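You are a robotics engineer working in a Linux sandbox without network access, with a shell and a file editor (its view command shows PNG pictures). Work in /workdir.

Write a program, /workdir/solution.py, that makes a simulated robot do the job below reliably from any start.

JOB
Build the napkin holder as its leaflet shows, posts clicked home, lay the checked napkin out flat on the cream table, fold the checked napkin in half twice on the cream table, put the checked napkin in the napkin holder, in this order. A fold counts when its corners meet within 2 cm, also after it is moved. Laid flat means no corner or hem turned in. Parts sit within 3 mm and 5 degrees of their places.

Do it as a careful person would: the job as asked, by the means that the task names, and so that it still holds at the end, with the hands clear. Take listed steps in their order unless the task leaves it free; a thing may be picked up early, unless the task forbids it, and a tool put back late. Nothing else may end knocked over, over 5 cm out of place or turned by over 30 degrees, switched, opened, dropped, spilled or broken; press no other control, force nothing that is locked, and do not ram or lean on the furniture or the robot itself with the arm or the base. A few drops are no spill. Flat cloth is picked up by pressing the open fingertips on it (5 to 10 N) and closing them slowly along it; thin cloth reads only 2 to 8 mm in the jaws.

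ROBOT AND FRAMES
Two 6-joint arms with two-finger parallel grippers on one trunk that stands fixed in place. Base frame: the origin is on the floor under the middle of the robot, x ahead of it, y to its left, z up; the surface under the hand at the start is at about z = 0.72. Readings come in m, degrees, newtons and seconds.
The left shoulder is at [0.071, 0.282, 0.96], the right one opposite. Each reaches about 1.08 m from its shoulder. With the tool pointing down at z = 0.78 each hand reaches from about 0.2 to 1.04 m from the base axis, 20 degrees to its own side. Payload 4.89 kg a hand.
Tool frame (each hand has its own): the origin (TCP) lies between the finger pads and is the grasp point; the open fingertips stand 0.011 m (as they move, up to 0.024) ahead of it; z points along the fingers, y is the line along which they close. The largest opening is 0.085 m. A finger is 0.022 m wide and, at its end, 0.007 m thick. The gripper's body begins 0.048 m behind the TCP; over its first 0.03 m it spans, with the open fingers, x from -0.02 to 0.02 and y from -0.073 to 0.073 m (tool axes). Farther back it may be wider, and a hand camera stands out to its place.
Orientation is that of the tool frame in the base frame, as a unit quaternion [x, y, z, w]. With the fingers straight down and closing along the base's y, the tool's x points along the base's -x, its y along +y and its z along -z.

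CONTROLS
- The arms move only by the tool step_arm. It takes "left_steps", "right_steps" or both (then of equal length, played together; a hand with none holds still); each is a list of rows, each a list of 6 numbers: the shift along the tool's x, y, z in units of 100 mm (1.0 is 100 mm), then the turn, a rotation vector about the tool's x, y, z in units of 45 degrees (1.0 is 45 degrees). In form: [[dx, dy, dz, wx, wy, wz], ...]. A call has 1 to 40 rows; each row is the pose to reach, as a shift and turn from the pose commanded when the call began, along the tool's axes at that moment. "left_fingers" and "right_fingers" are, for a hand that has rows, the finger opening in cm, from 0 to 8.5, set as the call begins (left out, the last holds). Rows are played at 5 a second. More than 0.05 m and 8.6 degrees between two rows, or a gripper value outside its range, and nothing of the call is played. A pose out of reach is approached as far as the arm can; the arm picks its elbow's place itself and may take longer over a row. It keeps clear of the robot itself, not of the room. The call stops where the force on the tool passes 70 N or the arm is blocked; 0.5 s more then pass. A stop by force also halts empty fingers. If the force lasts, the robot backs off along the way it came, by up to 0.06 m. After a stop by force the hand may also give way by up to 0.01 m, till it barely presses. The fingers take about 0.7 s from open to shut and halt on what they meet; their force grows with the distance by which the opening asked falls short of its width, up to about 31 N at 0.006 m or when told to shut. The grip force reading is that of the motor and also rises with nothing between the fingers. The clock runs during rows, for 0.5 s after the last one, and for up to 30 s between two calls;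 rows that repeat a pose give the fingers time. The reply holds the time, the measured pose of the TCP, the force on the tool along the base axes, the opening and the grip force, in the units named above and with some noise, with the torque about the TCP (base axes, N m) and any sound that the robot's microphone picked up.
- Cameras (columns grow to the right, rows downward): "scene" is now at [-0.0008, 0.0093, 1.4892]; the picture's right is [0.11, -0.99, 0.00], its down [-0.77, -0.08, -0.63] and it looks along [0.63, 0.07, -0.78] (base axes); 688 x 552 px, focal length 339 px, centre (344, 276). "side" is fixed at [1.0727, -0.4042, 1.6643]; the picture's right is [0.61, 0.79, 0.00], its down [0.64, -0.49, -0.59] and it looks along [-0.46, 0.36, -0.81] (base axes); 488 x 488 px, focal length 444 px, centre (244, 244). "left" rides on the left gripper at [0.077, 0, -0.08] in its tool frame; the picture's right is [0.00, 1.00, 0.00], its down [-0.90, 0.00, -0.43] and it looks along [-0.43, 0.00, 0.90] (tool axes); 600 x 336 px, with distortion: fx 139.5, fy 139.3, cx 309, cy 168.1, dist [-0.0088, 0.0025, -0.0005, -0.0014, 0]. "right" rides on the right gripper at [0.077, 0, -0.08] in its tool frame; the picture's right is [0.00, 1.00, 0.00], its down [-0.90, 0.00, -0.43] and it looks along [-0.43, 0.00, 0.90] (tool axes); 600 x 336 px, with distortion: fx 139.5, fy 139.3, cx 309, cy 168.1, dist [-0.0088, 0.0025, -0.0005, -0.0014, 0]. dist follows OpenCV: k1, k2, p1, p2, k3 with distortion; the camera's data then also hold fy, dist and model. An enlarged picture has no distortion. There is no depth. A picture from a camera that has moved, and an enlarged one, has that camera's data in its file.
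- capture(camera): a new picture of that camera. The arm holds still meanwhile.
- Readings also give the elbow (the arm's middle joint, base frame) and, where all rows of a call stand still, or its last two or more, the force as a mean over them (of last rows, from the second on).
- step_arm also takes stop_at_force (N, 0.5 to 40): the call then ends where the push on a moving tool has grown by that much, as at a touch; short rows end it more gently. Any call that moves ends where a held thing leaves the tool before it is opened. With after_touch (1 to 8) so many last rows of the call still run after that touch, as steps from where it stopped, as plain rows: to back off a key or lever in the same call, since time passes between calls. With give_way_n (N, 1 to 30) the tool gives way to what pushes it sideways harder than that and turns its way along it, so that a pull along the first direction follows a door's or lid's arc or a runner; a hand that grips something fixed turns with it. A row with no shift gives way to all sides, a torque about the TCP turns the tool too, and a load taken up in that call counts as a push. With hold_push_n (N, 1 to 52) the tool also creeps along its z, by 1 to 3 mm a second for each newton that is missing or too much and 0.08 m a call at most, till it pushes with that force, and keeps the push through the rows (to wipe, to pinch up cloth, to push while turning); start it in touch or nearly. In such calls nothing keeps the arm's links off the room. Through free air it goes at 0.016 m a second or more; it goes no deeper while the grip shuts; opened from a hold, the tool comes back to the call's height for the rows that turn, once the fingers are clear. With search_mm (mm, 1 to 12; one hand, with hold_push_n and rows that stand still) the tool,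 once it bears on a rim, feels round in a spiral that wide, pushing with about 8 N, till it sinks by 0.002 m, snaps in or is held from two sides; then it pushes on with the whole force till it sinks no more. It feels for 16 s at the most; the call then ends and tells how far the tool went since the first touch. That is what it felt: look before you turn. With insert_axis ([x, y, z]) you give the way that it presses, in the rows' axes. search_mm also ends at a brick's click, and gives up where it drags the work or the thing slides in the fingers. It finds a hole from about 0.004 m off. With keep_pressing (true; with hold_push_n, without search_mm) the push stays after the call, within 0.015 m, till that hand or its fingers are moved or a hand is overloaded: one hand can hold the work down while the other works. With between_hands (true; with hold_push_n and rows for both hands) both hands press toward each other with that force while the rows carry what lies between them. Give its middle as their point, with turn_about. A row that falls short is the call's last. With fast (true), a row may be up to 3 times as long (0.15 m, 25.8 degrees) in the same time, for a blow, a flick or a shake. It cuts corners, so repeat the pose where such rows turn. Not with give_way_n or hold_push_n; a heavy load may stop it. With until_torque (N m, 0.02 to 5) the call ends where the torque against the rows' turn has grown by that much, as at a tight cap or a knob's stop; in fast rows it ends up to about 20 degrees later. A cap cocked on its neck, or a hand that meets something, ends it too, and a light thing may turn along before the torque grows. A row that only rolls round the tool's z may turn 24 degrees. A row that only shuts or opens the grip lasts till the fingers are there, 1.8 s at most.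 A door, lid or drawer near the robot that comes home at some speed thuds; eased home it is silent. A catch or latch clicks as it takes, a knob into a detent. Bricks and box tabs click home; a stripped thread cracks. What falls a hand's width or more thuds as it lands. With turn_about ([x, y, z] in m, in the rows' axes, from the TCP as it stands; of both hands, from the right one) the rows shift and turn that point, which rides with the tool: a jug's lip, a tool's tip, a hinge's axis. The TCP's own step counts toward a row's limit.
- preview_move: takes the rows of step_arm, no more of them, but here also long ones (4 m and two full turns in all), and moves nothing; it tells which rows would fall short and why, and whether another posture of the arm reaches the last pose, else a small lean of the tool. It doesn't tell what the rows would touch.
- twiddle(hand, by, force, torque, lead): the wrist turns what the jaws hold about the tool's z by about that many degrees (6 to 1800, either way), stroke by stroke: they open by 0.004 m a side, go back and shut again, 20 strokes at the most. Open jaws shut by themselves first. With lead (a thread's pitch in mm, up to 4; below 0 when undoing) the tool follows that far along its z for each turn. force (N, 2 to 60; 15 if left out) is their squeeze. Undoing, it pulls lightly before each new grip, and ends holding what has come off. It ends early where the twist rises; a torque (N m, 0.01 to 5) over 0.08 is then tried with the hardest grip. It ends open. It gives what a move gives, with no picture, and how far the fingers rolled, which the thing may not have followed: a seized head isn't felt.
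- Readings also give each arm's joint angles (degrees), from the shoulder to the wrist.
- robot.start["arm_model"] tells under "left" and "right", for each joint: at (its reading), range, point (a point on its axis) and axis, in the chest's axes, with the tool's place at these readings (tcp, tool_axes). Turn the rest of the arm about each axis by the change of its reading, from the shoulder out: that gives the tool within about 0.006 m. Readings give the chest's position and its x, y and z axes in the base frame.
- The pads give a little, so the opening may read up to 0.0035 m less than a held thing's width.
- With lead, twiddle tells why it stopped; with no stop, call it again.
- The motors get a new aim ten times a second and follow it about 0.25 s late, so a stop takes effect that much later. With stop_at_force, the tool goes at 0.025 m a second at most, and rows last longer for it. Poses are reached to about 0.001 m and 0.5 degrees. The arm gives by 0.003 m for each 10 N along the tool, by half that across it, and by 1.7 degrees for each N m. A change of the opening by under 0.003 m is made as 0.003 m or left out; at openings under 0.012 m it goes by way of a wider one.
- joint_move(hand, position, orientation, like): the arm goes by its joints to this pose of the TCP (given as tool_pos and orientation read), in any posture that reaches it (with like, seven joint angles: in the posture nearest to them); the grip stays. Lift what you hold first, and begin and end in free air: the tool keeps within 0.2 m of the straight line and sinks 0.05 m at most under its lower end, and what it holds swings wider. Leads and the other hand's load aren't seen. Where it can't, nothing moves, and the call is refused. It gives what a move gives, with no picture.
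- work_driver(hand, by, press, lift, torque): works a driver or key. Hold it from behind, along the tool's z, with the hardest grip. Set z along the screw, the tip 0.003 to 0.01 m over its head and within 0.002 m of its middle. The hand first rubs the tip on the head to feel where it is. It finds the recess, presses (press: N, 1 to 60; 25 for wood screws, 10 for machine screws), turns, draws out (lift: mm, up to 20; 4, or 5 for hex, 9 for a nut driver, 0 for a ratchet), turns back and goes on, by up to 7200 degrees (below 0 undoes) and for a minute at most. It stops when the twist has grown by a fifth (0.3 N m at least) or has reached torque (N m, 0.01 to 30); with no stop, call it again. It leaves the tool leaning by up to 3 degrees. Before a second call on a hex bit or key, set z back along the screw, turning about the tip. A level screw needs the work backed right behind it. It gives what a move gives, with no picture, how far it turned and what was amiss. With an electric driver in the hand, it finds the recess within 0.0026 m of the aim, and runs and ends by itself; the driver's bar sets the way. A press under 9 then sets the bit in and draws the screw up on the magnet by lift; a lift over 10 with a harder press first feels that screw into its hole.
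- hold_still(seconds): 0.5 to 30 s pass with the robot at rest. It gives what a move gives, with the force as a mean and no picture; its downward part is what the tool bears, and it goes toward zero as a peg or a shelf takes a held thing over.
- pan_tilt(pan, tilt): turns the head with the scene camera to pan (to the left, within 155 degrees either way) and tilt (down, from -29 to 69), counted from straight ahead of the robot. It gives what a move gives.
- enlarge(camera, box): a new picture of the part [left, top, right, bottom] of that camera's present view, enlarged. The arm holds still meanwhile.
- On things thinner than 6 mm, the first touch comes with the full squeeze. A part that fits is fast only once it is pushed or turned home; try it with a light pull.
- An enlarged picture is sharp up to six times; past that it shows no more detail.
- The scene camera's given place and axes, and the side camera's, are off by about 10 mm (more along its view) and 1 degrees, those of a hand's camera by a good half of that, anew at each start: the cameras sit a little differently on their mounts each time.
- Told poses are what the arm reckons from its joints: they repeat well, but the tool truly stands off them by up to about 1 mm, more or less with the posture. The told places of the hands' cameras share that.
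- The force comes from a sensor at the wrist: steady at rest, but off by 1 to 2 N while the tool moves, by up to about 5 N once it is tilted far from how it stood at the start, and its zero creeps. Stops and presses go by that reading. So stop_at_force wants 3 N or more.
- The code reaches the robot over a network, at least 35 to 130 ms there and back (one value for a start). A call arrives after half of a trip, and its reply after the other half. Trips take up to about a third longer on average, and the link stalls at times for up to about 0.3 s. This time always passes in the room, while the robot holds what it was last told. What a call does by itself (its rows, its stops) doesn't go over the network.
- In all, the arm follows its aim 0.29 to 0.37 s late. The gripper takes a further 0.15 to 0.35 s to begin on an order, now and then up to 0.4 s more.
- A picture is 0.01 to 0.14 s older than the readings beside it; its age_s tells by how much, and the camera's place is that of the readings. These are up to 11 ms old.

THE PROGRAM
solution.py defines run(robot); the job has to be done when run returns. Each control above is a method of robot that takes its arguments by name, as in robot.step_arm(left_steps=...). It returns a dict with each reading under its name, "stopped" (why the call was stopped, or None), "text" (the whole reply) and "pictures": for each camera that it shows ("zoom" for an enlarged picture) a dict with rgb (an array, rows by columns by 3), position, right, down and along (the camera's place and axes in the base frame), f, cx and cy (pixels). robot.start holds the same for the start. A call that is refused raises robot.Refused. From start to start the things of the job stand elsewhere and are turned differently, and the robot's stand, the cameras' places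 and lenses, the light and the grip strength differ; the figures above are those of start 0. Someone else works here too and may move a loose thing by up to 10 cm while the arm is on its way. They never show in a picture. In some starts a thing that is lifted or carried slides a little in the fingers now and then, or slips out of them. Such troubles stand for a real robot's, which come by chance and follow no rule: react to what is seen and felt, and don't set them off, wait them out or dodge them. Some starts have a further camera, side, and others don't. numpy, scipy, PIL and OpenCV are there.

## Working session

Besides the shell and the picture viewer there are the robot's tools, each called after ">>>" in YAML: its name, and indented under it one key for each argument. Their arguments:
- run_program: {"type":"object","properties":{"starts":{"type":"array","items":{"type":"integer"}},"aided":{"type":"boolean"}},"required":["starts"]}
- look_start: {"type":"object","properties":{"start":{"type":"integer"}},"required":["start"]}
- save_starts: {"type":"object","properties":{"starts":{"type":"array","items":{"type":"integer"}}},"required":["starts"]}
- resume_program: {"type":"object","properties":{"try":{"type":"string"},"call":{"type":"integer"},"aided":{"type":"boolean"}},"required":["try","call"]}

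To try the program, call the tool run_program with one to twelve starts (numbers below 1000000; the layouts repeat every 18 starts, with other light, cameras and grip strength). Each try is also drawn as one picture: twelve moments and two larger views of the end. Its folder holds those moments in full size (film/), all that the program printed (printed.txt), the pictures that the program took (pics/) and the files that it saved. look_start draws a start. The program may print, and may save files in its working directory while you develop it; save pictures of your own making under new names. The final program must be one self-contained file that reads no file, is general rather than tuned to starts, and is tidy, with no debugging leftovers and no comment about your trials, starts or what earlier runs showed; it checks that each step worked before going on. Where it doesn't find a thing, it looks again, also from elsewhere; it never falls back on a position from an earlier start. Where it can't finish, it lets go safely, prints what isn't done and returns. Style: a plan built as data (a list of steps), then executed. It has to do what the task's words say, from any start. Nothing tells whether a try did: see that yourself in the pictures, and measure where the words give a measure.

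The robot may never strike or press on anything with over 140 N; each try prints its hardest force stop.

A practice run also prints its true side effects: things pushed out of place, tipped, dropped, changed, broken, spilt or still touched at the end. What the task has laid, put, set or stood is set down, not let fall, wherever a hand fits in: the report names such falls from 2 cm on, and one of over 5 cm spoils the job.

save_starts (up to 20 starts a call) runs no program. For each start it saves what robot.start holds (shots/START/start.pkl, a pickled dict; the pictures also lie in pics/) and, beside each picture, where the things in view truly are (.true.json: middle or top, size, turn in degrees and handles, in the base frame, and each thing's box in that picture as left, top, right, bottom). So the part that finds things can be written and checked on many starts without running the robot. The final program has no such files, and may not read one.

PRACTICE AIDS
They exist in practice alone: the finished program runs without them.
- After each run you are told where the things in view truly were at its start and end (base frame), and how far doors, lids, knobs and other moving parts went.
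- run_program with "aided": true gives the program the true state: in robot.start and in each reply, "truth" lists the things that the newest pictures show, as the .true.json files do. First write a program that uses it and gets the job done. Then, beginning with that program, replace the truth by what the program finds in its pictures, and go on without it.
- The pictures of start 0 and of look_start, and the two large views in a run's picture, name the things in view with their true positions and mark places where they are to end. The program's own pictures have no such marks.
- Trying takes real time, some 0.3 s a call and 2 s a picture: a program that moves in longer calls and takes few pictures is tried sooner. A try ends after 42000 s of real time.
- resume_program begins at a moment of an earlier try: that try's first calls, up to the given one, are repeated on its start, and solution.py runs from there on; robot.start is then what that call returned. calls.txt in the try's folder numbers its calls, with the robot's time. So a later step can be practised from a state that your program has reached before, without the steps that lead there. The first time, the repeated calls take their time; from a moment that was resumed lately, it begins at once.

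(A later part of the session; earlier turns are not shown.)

View /workdir/tmp/out.png

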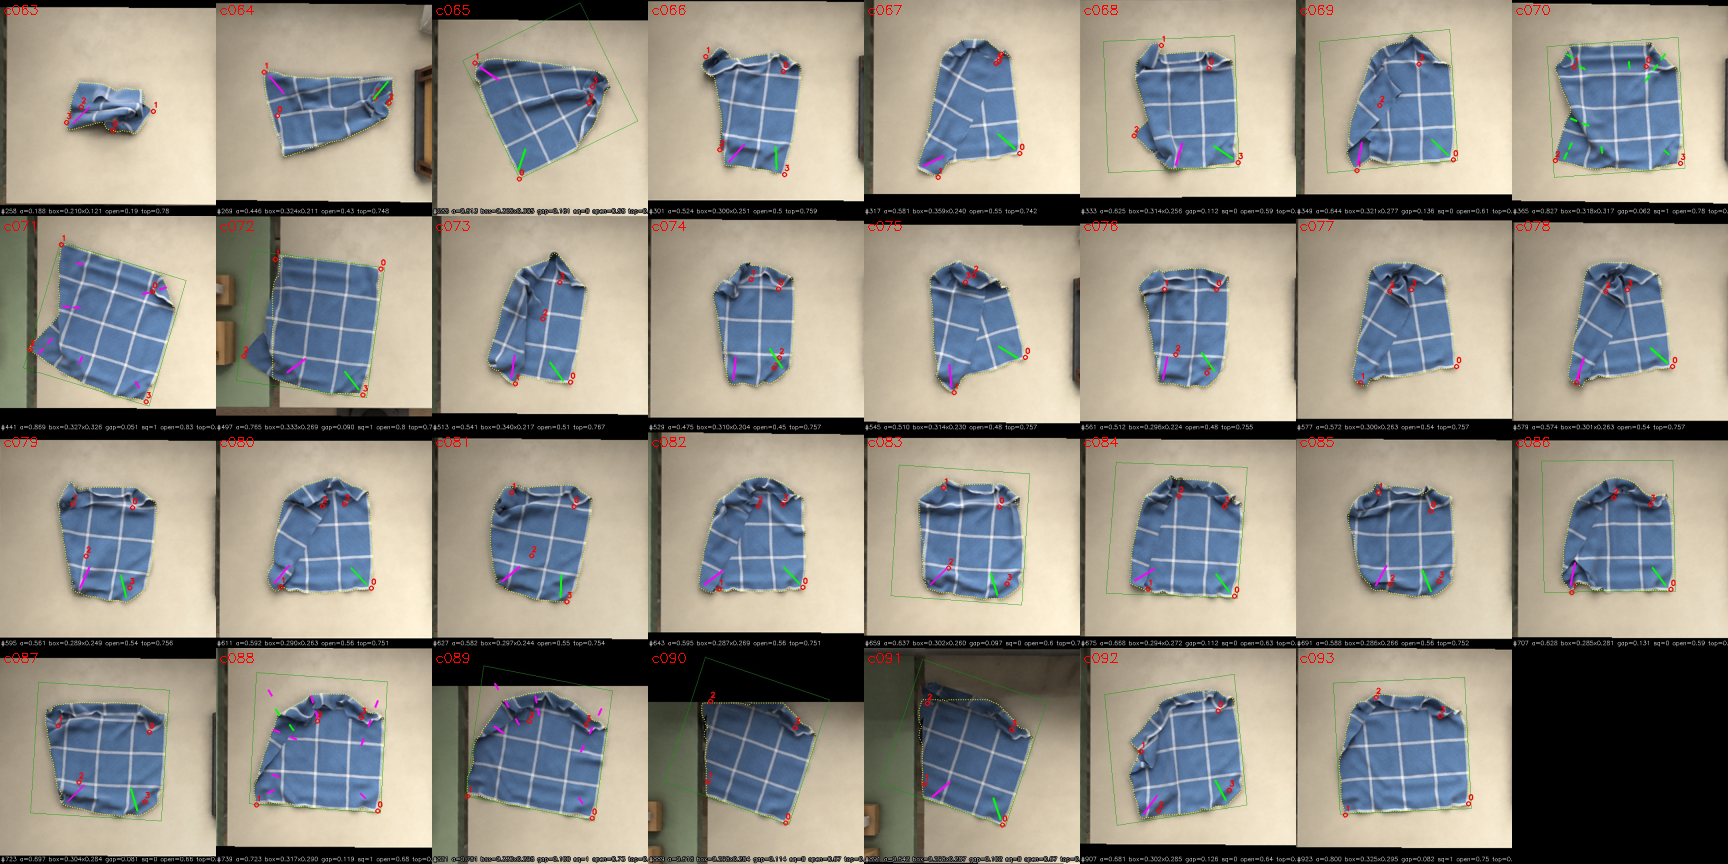

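```bash
cd /workdir; wc -l src/*.py solution.py; ls runs | tail -20
```

```text
   255 src/bench.py
   402 src/build.py
    74 src/cl0.py
    52 src/cl1.py
   538 src/cloth.py
   230 src/core.py
    50 src/d1.py
    78 src/dev.py
    82 src/dev0.py
    21 src/e1.py
    24 src/e10.py
    18 src/e11.py
    19 src/e12.py
    40 src/e13.py
    37 src/e14.py
    27 src/e15.py
    16 src/e2.py
    26 src/e3.py
    17 src/e4.py
    19 src/e5.py
    14 src/e6.py
    36 src/e7.py
    35 src/e8.py
    17 src/e9.py
    72 src/eye.py
   149 src/find.py
   154 src/fit.py
    14 src/m1.py
    14 src/m2.py
    63 src/main.py
   123 src/outline.py
  2073 solution.py
  4789 total
021_start2
021_start7
022_start4
023_start4
024_start4
025_start4
026_start4
027_start4
028_start4
029_start4
030_start4
031_start4
032_start18
032_start20
032_start22
032_start25
032_start27
032_start28
032_start31
032_start32
```

```bash
cd /workdir; cat src/cloth.py
```

```text
# ---------------------------------------------------------------- a place for the napkin

AHEAD, LEFT = vec(1, 0, 0), vec(0, 1, 0)
SIDES = {"left": 1, "right": -1}


def look_down(bench, middle, distance, half=None):
    """A picture from as straight above the place as either hand's camera can get."""
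    options, blocks = [], bench.blocks()
    for hand, yaw, lean in itertools.product(HANDS, (0, 90, -90, 170, -170), range(0, 60, 10)):
        root = bench.rig.arms[hand].root
        axes = turn(direction(heading(middle - root) - 90), lean) @ facing(yaw)
        tool = bench.eyes[hand].aim(middle, distance, axes, 0.07)
        if bench.room(hand, tool, 0.085, blocks) > 0.02:
            options.append((lean + abs(yaw) / 40 + 3 * norm(middle - root), hand, tool))
    if not options:
        raise Trouble("no camera gets over that place")
    _, hand, tool = min(options, key=lambda option: option[0])
    bench.take_over(hand)
    bench.travel(hand, tool, fingers=0.085)
    return bench.eyes[hand].look(None if half is None else area(middle, half, 0))


def map_table(bench):
    """A plan of the table, and which of its cells are bare or bear only the holder or the napkin."""
    plan = Plan(bench.holder[:3, 3], 0.9, 0.01)
    free = on_holder(bench, plan.grid(), 0.03)
    for y in (-0.35, 0, 0.4):
        view = look_down(bench, at_height(bench.holder[:3, 3] + LEFT * y, TABLE), 0.5)
        maps = colour_maps(view)
        free |= plan.draw(view, maps["table"]) > 0.5
        free |= ndimage.binary_dilation(plan.draw(view, maps["napkin"]) > 0.5, iterations=3)
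        dbg(view, 'map')
    return plan, ndimage.binary_closing(free, iterations=2) & (inside(bench.table, plan.grid()) > 0)


def on_holder(bench, points, margin):
    return np.abs(apply(np.linalg.inv(bench.holder), points)[..., :2]).max(-1) < SLAB.half[0] + margin


def strain(bench, spot):
    """How awkward it is for the arms to work on a napkin that is spread out about the spot."""
    total = 0.0
    for hand, side in SIDES.items():
        near, far = (norm(at_height(spot + vec(x, side * SIDE / 2, 0) - bench.rig.arms[hand].root, 0))
                     for x in (-SIDE / 2, SIDE / 2))
        total += (max(0, far - 0.8) / 0.1) ** 2 + (max(0, 0.42 - near) / 0.07) ** 2
    return total + (max(0, 0.52 - spot[0]) / 0.06) ** 2 + (max(0, abs(spot[1]) - 0.12) / 0.1) ** 2


def make_room(bench):
    """Choose a free spot for the napkin that both hands reach, and slide the holder to the right of it."""
    bench.heap = None
    check_holder(bench)
    plan, free = map_table(bench)
    places, holder = plan.grid(), bench.holder[:3, 3]
    behind = places[~free & (inside(bench.table, places) > 0.04) & (places[..., 0] > bench.back)]
    bench.back_end = behind[:, 1].max(initial=-2.0) + 0.03

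    def clear(middle, half):
        low, high = (np.rint(plan.cells(middle + side * vec(*half, 0))).astype(int) for side in (-1, 1))
        return min(low) >= 0 and free[low[0]:high[0] + 1, low[1]:high[1] + 1].mean() > 0.995

    runs = [run for run in np.arange(0, 0.6, 0.01) if clear(holder - LEFT * (run + 0.15), (0.1, 0.03))]
    run = 0.01 * sum(np.isclose(runs, 0.01 * np.arange(len(runs))))
    spots = [spot for spot in places[free] if holder[1] - run < spot[1] - 0.36 and clear(spot, (0.17, 0.21))]
    if not spots:
        raise Trouble("there is no room on the table for the napkin")

    def cost(spot):
        shift = max(0, holder[1] - spot[1] + 0.41)
        return strain(bench, spot) + shift + 40 * max(0, shift - run) + 2 * (not clear(spot, (0.18, 0.24)))

    bench.spot = min(spots, key=cost)
    shift = min(run, holder[1] - bench.spot[1] + 0.41)
    note('room', bench.spot, 'run', run, 'shift', shift, 'back', bench.back, bench.back_end, 'holder', holder)
    dbg_map(free)
    if shift > 0.02:
        pull_holder(bench, RIGHT_SLAT, -LEFT * shift)


def handy(bench, leeway):
    """The place, within the leeway of the spot, where something smaller than the whole napkin is best reached."""
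    return bench.spot + AHEAD * np.clip(min(0.63, bench.back - 0.1) - bench.spot[0], -leeway, leeway)


def see_napkin(bench):
    """The napkin's outline on the table; where it is not all in view, the camera follows it or searches."""
    places = [bench.spot + LEFT * y for y in (0, 0.3, -0.3, -0.6)]
    middle, distance = bench.napkin if bench.napkin is not None else places[1], 0.46

    def allowed(points):
        hidden = (points[..., 0] > bench.back + 0.01) & (points[..., 1] < bench.back_end - 0.03)
        return (inside(bench.table, points) > -0.02) & ~on_holder(bench, points, 0.005) & ~hidden

    for _ in range(6):
        view = look_down(bench, middle, distance, 0.55 * distance)
        napkin, whole = trace(view, middle, allowed)
        dbg_cloth(bench, view, napkin, whole)
        if whole and norm(napkin.middle - middle) < 0.12:
            bench.napkin = at_height(napkin.middle, TABLE)
            return napkin
        if napkin is None and not places:
            break
        middle = places.pop(0) if napkin is None else at_height(napkin.middle, TABLE)
        distance = min(distance + 0.04, 0.56)
    raise Trouble("the napkin does not show on the table")


# ---------------------------------------------------------------- hands on cloth

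def touching(point, axes, opening=0.0):
    """The tool pose whose fingertips stand over the point, with their lowest edge at its height."""
    drop = 0.011 * abs(axes[2, 0]) + (opening / 2 + 0.007) * abs(axes[2, 1])
    return pose(point + UP * drop - axes[:, 2] * tip_reach(opening), axes)


def fingertips(bench, hand):
    return apply(bench.rig.tool(hand), UP * tip_reach(bench.rig.opening(hand)))


def reaching(bench, hand, point, axes, opening=0.0):
    """Like touching, with the tool swung out of these axes as little as the arm needs."""
    arm = bench.rig.arms[hand]
    pivot = direction(heading(point - arm.root) - 90)
    tools = [touching(point, turn(pivot, swing) @ axes, opening) for swing in (0, 10, -10, 20, -20, 30, 40, 50, 60)]
    return next((tool for tool in tools if arm.margin(tool) > 9), max(tools, key=arm.margin))


def contacts(bench, hand, point, across, yaw, opening):
    """The poses, cheapest first with their cost, that put both fingertips on the table about the point, to close
    along `across`; `yaw` is the turn of the hand that is preferred."""
    found, arm, blocks = [], bench.rig.arms[hand], bench.blocks()[1:]
    for side, tilt in itertools.product((90, -90), (0, 15, -15, 28, -28, 40, -40)):
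        axes = facing(heading(across) + side, tilt)
        tool = touching(at_height(point - axes[:, 0] * 0.011 * np.sign(tilt), TABLE), axes, opening)
        if min(bench.room(hand, shifted(tool, shift), 0.06, blocks) for shift in (across * 0.03, -across * 0.03, UP * 0.1)) > 0:
            found.append((abs(tilt) / 20 + (abs(arm.yaw(tool) - yaw) / 100) ** 2 + max(0, 12 - arm.margin(tool)) / 8, tool))
    return sorted(found, key=lambda contact: contact[0])


def apart(bench, tools):
    """The least distance between the two hands and arms in these poses."""
    balls = []
    for hand, tool in tools.items():
        own, joints = hand_balls(0.06), bench.rig.arms[hand].solve(tool)[1]
        links = np.linspace(joints[:-1], joints[1:], 5).reshape(-1, 3)
        balls.append(np.r_[np.c_[apply(tool, own[:, :3]), own[:, 3]], np.c_[links, np.full(len(links), 0.065)]])
    first, second = balls[0][:, None], balls[1]
    return (np.linalg.norm((first - second)[..., :3], axis=2) - (first + second)[..., 3]).min()


def both_contacts(bench, points, acrosses, opening):
    """The cheapest pair of contacts for the two hands, with their cameras outside, as (cost, tools)."""
    turned = heading(points[0] - points[1]) - 90
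    options = [contacts(bench, hand, point, across, turned - 90 * SIDES[hand], opening)[:4]
               for hand, point, across in zip(HANDS, points, acrosses)]
    for left, right in sorted(itertools.product(*options), key=lambda pair: pair[0][0] + pair[1][0]):
        tools = dict(zip(HANDS, (left[1], right[1])))
        if all(apart(bench, {hand: shifted(tools[hand], -across * drag) for hand, across in zip(HANDS, acrosses)}) > 0.012
               for drag in (0, opening / 2)):
            return left[0] + right[0], tools
    return np.inf, None


def hover(bench, tools, opening):
    """Bring one hand or both to 0.1 m over these poses."""
    rig = bench.rig
    if len(tools) == 1:
        bench.take_over(*tools)
    else:
        across = unit(at_height((tools["left"] - tools["right"])[:3, 3], 0))
        for hand in sorted(HANDS, key=lambda hand: abs(rig.place(hand)[1])):
            waiting = apply(tools[hand], UP * TIP) + across * 0.08 * SIDES[hand] + UP * 0.14
            bench.travel(hand, reaching(bench, hand, waiting, tools[hand][:3, :3]), fingers=opening)
    for hand, tool in tools.items():
        bench.travel(hand, shifted(tool, UP * 0.1), fingers=opening)


def check_unmoved(bench, hand, napkin):
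    """Make sure, from close by, that the napkin still lies as it was seen."""
    view, rim = bench.eyes[hand].look(napkin.rim), napkin.rim[::5]
    rim = rim[np.linalg.norm(rim - fingertips(bench, hand), axis=1) < 0.22]
    inward = np.array([unit(napkin.middle - point) for point in rim])
    within, beyond = blueness(view, rim + inward * 0.016), blueness(view, rim - inward * 0.016)
    wrong = np.sum(within < 0.1) + np.sum(beyond > 0.35)
    note('unmoved', wrong, np.isfinite(within).sum())
    if wrong > 0.2 * np.isfinite(within).sum():
        raise Trouble("the napkin is no longer where it was")


def press_on(bench, tools):
    """Lower the fingertips from above these poses till they press on the cloth."""
    rig = bench.rig
    rig.follow({hand: [shifted(tool, UP * 0.025)] for hand, tool in tools.items()}, speed=0.12)
    rig.follow({hand: [shifted(tool, UP * 0.002)] for hand, tool in tools.items()}, speed=0.025, stop_at_force=6)
    rig.stay(list(tools), 4, hold_push_n=6)


def holding(bench, hand):
    return 0.0007 < bench.rig.opening(hand) < 0.02


def pinch(bench, tools, drags):
    """Pinch the cloth up; while it shuts, each hand moves by its drag."""
    rig = bench.rig
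    press_on(bench, tools)
    longest = max(norm(drag) for drag in drags.values())
    rig.follow({hand: [shifted(rig.tool(hand), drags[hand])] for hand in tools}, speed=max(longest / 4, 0.001),
               rest=1, fingers=0, hold_push_n=6)
    note('pinch', [rig.opening(hand) for hand in tools])
    if not all(holding(bench, hand) for hand in tools):
        release(bench, list(tools), 0.06, UP * 0.012, UP * 0.1)
        raise Trouble("the fingers did not catch the cloth")


def release(bench, hands, opening, *shifts):
    """Open the fingers and draw them off the cloth."""
    rig = bench.rig
    rig.stay(hands, 5, fingers=opening)
    rig.follow({hand: [shifted(rig.tool(hand), shift) for shift in shifts] for hand in hands}, speed=0.1)


def carry(bench, stops, speed):
    """Move the cloth through the stops, each a tool pose by hand."""
    reply = bench.rig.follow({hand: [stop[hand] for stop in stops] for hand in stops[0]}, speed=speed)
    if reply["stopped"] or not all(holding(bench, hand) for hand in stops[0]):
        raise Trouble("the cloth has slipped from the fingers")


def leaning(way, degrees):
    """The turn that swings the fingertips back against that way."""
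    return turn(direction(heading(way) + 90), degrees)


def abreast(bench, middle, half, bearing, axes, opening=0.0):
    """Poses for hands that hold the cloth at `half` from the middle, on a line of that bearing; `axes` is by hand."""
    flare = (len(axes) - 1) * max(0, 0.095 - half) * 330
    return {hand: reaching(bench, hand, middle + direction(bearing) * half * SIDES[hand],
                           leaning(direction(bearing), flare * SIDES[hand]) @ axes[hand], opening) for hand in axes}


def held_line(bench, hands):
    """The middle, on the table, of what the hands hold, half their distance and the bearing of the line between."""
    first, last = (at_height(fingertips(bench, hand), TABLE) for hand in (hands[0], hands[-1]))
    return (first + last) / 2, norm(first - last) / 2, heading(first - last)


def put_cloth_down(bench):
    """Lay whatever cloth the hands still hold on the free spot, and let go."""
    rig = bench.rig
    hands = [hand for hand in HANDS if holding(bench, hand)]
    if not hands:
        return
    for hand in set(HANDS) - set(hands):
        rig.nudge(hand, UP * 0.08)
        bench.park(hand)
    middle, half, bearing = held_line(bench, hands)
    axes, height = {hand: facing(rig.arms[hand].yaw(rig.tool(hand))) for hand in hands}, 0.42
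    stops = [abreast(bench, place, half, bearing, axes, 0.06) for place in
             (middle + UP * height, bench.spot + vec(-0.12, 0, height), bench.spot + vec(0.08, 0, 0.025))]
    for stop in stops:
        rig.follow({hand: [stop[hand]] for hand in hands}, speed=0.15)
    release(bench, hands, 0.06, UP * 0.12)
    bench.napkin, bench.trail, bench.folds = bench.spot, -AHEAD, 0


# ---------------------------------------------------------------- laying the napkin out flat

BITE = 0.055


def bites(bench, napkin, inset):
    """Where the fingers could pinch a tip of the outline, as (merit, tip, middle of the fingers, way out)."""
    found = []
    for (tip, out, sharpness), skew in itertools.product(napkin.tips(), (0, 30, -30)):
        point = tip - out * inset
        out = turn(UP, skew) @ out
        point = point - out * BITE / 2
        while inside(bench.table, point + out * BITE / 2) < 0.012 and norm(point - tip) < 0.1:
            point = point - out * 0.005
        if napkin.depth(point - out * (BITE / 2 + 0.005))[0] > 0.004:
            trailing = 0 if bench.trail is None else ramp((tip - napkin.middle) @ bench.trail, -0.1, 0.2)
            found.append((sharpness + trailing + 2 * norm(tip - napkin.middle) - abs(skew) / 150, tip, point, out))
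    return sorted(found, key=lambda bite: -bite[0])


def best_pair(bench, napkin, choices):
    """The two bites that most look like the ends of one hem, as (merit, tools, ways out)."""
    pairs, best, hemness = [], (-np.inf, None, None), {}
    for left, right in itertools.permutations(choices[:18], 2):
        chord, key = left[1] - right[1], (*left[1], *right[1])
        if abs(heading(chord) - 90) < 70 and 0.13 < norm(chord) < SIDE + 0.025:
            hemness[key] = hemness.get(key) or napkin.hemness(left[1], right[1])
            pairs.append((left[0] + right[0] + 1.5 * hemness[key] + 3 * norm(chord), left, right))
    for merit, left, right in sorted(pairs, key=lambda pair: -pair[0]):
        if merit > best[0]:
            cost, tools = both_contacts(bench, (left[2], right[2]), (left[3], right[3]), BITE)
            best = max(best, (merit - 0.15 * cost, tools, dict(zip(HANDS, (left[3], right[3])))), key=lambda b: b[0])
    return best


def spread_with_one_hand(bench, choices):
    """Hang the napkin from one tip, which untangles it, and draw it out across the table."""
    options = [(0.3 * cost - merit, hand, tool, out) for merit, _, point, out in choices[:3] for hand in HANDS
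               for cost, tool in contacts(bench, hand, point, out, 0, BITE)[:1]]
    if not options:
        raise Trouble("no hand reaches the napkin")
    _, hand, tool, out = min(options, key=lambda option: option[0])
    dbg_plan('one', {hand: tool})
    hover(bench, {hand: tool}, BITE)
    pinch(bench, {hand: tool}, {hand: -out * BITE / 2})
    way, start = -LEFT * SIDES[hand], held_line(bench, [hand])[0]
    middle = handy(bench, 0.04)
    axes = facing(bench.rig.arms[hand].yaw(tool))
    carry(bench, [{hand: reaching(bench, hand, start + UP * z, axes)} for z in (0.15, 0.3, 0.46)], 0.15)
    carry(bench, [{hand: reaching(bench, hand, middle + way * s + UP * z, facing(0), 0.06)}
                  for s, z in ((-0.23, 0.46), (-0.23, 0.39), (0.16, 0.04), (0.2, 0.018))], 0.15)
    release(bench, [hand], 0.06, UP * 0.12)
    bench.napkin, bench.trail = middle, -way


def spread_with_both_hands(bench, tools, outs):
    """Hang the napkin taut between the hands and draw it onto the table, away from the robot."""
    rig, spot = bench.rig, bench.spot
    dbg_plan('two', tools)
    hover(bench, tools, BITE)
    pinch(bench, tools, {hand: -outs[hand] * BITE / 2 for hand in HANDS})
    start, half, bearing = held_line(bench, HANDS)
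    yaws = {hand: rig.arms[hand].yaw(tools[hand]) for hand in HANDS}
    end = spot + AHEAD * 0.105
    hang = vec(max(end[0] - 0.4, 0.22), end[1], TABLE)
    above = vec(max(hang[0], spot[0] - 0.1), end[1], TABLE)

    def lifted(share, z):
        axes = {hand: facing(yaw + share * (-90 * SIDES[hand] - yaw)) for hand, yaw in yaws.items()}
        return abreast(bench, start + share * (above - start) + UP * z, half, bearing + share * (90 - bearing), axes)

    carry(bench, [lifted(0, 0.06), lifted(0.3, 0.2), lifted(0.65, 0.33), lifted(1, 0.41)], 0.15)
    rig.follow({hand: [shifted(rig.tool(hand), LEFT * side * max(0.17 - half, 0.01))] for hand, side in SIDES.items()},
               speed=0.025, stop_at_force=3)
    half = max(half, held_line(bench, HANDS)[1] - 0.004)
    note('span', round(2 * half, 3))
    way = ((0, 0.41, 90), (0, 0.32, 90), (0.25, 0.25, 85), (0.5, 0.175, 75), (0.7, 0.115, 65), (0.9, 0.05, 55), (1, 0.008, 45))
    carry(bench, [abreast(bench, hang + share * (end - hang) + UP * z, half, 90,
                          {hand: facing(-yaw * side) for hand, side in SIDES.items()}, 0.06 * share) for share, z, yaw in way], 0.15)
    release(bench, HANDS, 0.06, UP * 0.12)
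    bench.napkin, bench.trail = spot, -AHEAD


def spread(bench, napkin, first):
    """Take the napkin up by its tips and lay it out anew; it takes deeper bites where the fingers miss."""
    choices = bites(bench, napkin, 0.02 if first else 0.013)
    _, tools, outs = (0, None, None) if first else best_pair(bench, napkin, choices)
    if tools is None:
        spread_with_one_hand(bench, choices)
    else:
        spread_with_both_hands(bench, tools, outs)


def sweep(bench, napkin, gap, point, out):
    """Smooth the cloth out to the point: one fingertip holds it down while the other strokes outward."""
    rig, narrow, wide = bench.rig, 0.014, 0.084
    point = point + (napkin.corners.mean(0) - point - out * (out @ (napkin.corners.mean(0) - point))) * 0.06
    farthest = np.clip(2 * gap + 0.012, 0.068, 0.17)
    for back in np.linspace(farthest, 0.068, 1 + int(np.ceil((farthest - 0.075) / 0.05))):
        start = point - out * (back - narrow / 2)
        options = [(cost + 2 * (rig.place(hand)[2] > TABLE + 0.2), hand, tool) for hand in HANDS
                   for cost, tool in contacts(bench, hand, start + out * 0.02, out, rig.arms[hand].yaw(rig.tool(hand)), narrow)[:1]]
        if not options:
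            return
        _, hand, tool = min(options, key=lambda option: option[0])
        tool = shifted(tool, -out * 0.02)
        dbg_plan('sweep', {hand: tool})
        bench.take_over(hand)
        bench.travel(hand, shifted(tool, UP * 0.06), fingers=narrow)
        press_on(bench, {hand: tool})
        rig.nudge(hand, out * (wide - narrow) / 2, speed=0.015, fingers=wide, hold_push_n=6)
        rig.nudge(hand, UP * 0.06, speed=0.12)


def smooth(bench, napkin):
    """Sweep out what is turned in on top, for as long as that helps; the corners are always swept."""
    swept = False
    for _ in range(4):
        if not napkin.roughly_square or napkin.flat and swept:
            break
        gaps, chosen = napkin.gaps(), []
        for gap in sorted(gaps, key=lambda gap: -gap[0]):
            if gap[0] > 0.009 and all(norm(gap[1] - other[1]) > 0.1 for other in chosen):
                chosen.append(gap)
        if not swept:
            chosen += [gap for gap in gaps[:4] if all(norm(gap[1] - other[1]) > 0.02 for other in chosen)]
        for gap in sorted(chosen, key=lambda gap: gap[1][1] < napkin.middle[1]):
            sweep(bench, napkin, *gap)
        before, napkin, swept = napkin, see_napkin(bench), True
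        if napkin.share < before.share + 0.004 and not before.flat:
            break
    return napkin


def lay_flat(bench):
    """Spread and smooth the napkin, round by round, till its whole square shows."""
    bench.folds, napkin = 0, see_napkin(bench)
    for _ in range(12):
        napkin = smooth(bench, napkin)
        if napkin.flat and inside(bench.table, napkin.rim).min() > 0 and fold_line(bench, napkin) is not None:
            return
        try:
            spread(bench, napkin, bench.trail is None)
        except Trouble as trouble:
            note('TROUBLE', trouble)
            put_cloth_down(bench)
        napkin = see_napkin(bench)
    raise Trouble("the napkin does not come flat")


# ---------------------------------------------------------------- folding it and putting it away

FOLD_BITE = 0.06


def fold_line(bench, napkin):
    """Poses for the two hands near the ends of the napkin's middle line, or None."""
    corners = napkin.corners
    k = int(np.argmax((corners + np.roll(corners, -1, 0))[:, 1]))
    hems = [(corners[(k + i) % 4], corners[(k + i + 1) % 4]) for i in (0, 2)]
    ends = [(first + second) / 2 for first, second in hems]
    inward = unit(ends[1] - ends[0]) * 0.03
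    return both_contacts(bench, (ends[0] + inward, ends[1] - inward), [unit(b - a) for a, b in hems], FOLD_BITE)[1]


def fold(bench, napkin, tools, middle, way):
    """Pinch up the napkin's middle line, so that its halves hang together, and lay it down that way about `middle`."""
    rig, hands = bench.rig, list(tools)
    dbg_plan('fold', tools)
    hover(bench, tools, FOLD_BITE)
    check_unmoved(bench, hands[0], napkin)
    pinch(bench, tools, {hand: np.zeros(3) for hand in hands})
    bench.folds = -1
    start, half, bearing = held_line(bench, hands)
    yaws = {hand: rig.arms[hand].yaw(tools[hand]) for hand in hands}
    carry(bench, [abreast(bench, start + UP * 0.19, half, bearing, {hand: facing(yaw) for hand, yaw in yaws.items()})], 0.12)
    axes = {hand: facing(yaw + wrap(heading(way) + 90 - yaw, 180)) for hand, yaw in yaws.items()}
    carry(bench, [abreast(bench, middle + way * s + UP * z, half, 90, {hand: leaning(way, lean) @ axes[hand] for hand in hands})
                  for s, z, lean in ((-0.11, 0.19, 0), (-0.11, 0.16, 0), (-0.09, 0.125, 0), (0.02, 0.028, 20), (0.05, 0.008, 35))], 0.1)
    release(bench, hands, 0.02, way * 0.035 + UP * 0.02, way * 0.05 + UP * 0.1)
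    bench.napkin, bench.trail = middle, -way


def fold_once(bench):
    napkin = see_napkin(bench)
    tools = fold_line(bench, napkin) if napkin.flat else None
    if tools is None:
        bench.folds = -1
        raise Trouble("the napkin no longer lies flat within reach")
    fold(bench, napkin, tools, handy(bench, 0.06) + AHEAD * 0.02, -AHEAD)
    if not see_napkin(bench).measures(SIDE, SIDE / 2):
        raise Trouble("the halves do not meet")
    bench.folds = 1


def fold_again(bench):
    napkin = see_napkin(bench)
    middle, long, _ = napkin.box()
    options = contacts(bench, "right", middle, unit(long), 0, FOLD_BITE) if napkin.measures(SIDE, SIDE / 2) else []
    if not options:
        bench.folds = -1
        raise Trouble("the napkin no longer lies folded within reach")
    fold(bench, napkin, {"right": options[0][1]}, handy(bench, 0.06), -LEFT)
    if not see_napkin(bench).measures(SIDE / 2, SIDE / 2):
        raise Trouble("the quarters do not meet")
    bench.folds = 2


def scoop(bench, napkin):
    """Take the folded napkin by its last fold, with one finger slid underneath so that all layers are held."""
    rig, opening = bench.rig, 0.04
    middle, *sides = napkin.box()
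    side = max(sides, key=lambda side: abs(side[1]))
    out = -unit(side) * np.sign(side[1])
    edge = napkin.rim[np.argmin(np.linalg.norm(napkin.rim - middle - out * norm(side) / 2, axis=1))]
    axes = leaning(out, 48) @ facing(heading(out) + 90)
    low = axes[:, 1] * -np.sign(axes[2, 1])

    def lower_finger(outside, height):
        point = at_height(edge + out * outside, TABLE + height)
        return pose(point - low * (opening / 2 + 0.007) - axes[:, 2] * tip_reach(opening), axes)

    if bench.room("right", lower_finger(0.03, 0.002), opening, bench.blocks()[1:]) < 0:
        bench.folds = -1
        raise Trouble("the hand can't get under the napkin's fold")
    hover(bench, {"right": lower_finger(0.03, 0)}, opening)
    check_unmoved(bench, "right", napkin)
    rig.move("right", lower_finger(0.03, 0.008), speed=0.1)
    rig.nudge("right", -UP * 0.015, speed=0.02, stop_at_force=3)
    height = rig.place("right")[2] - lower_finger(0, 0)[2, 3] + 0.001
    rig.move("right", lower_finger(-0.014, height), speed=0.03)
    rig.stay("right", 4, fingers=0)
    note('scoop', round(height * 1000, 1), rig.opening("right"))
    if not holding(bench, "right"):
        release(bench, ["right"], opening, out * 0.04 + UP * 0.01, out * 0.04 + UP * 0.1)
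        raise Trouble("the fingers did not catch the fold")
    return out


def see_into_holder(bench):
    """The outline of the napkin in the holder, or None."""
    view = look_down(bench, bench.holder[:3, 3], 0.36, 0.17)
    napkin, _ = trace(view, bench.holder[:3, 3], lambda points: on_holder(bench, points, 0.08), PLATE_TOP + 0.008)
    dbg_cloth(bench, view, napkin, True)
    return napkin


def put_away(bench):
    """Carry the folded napkin over to the holder and lay it in."""
    check_holder(bench, "right")
    napkin = see_napkin(bench)
    if not napkin.measures(SIDE / 2, SIDE / 2):
        bench.folds = -1
        raise Trouble("the napkin no longer lies folded")
    out = scoop(bench, napkin)
    bench.folds = -1

    def stops(origin, way, steps):
        return [{"right": reaching(bench, "right", origin + way * s + UP * z, leaning(way, lean) @ facing(heading(way) + 90))}
                for s, z, lean in steps]

    carry(bench, stops(held_line(bench, ["right"])[0], out, ((-0.03, 0.06, 35), (-0.11, 0.19, 0), (-0.11, 0.25, 0))), 0.1)
    way = -bench.holder[:3, 1]
    carry(bench, stops(bench.holder[:3, 3], way, ((-0.075, 0.24, 0), (-0.075, 0.155, 0), (-0.06, 0.125, 0),
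                                                  (0.04, 0.04, 15), (0.063, 0.018, 22))), 0.1)
    release(bench, ["right"], 0.02, way * 0.018 + UP * 0.045, way * 0.018 + UP * 0.12)
    napkin = see_into_holder(bench)
    if napkin is None or not on_holder(bench, napkin.rim, -0.018).all():
        raise Trouble("the napkin does not lie in the holder")
```

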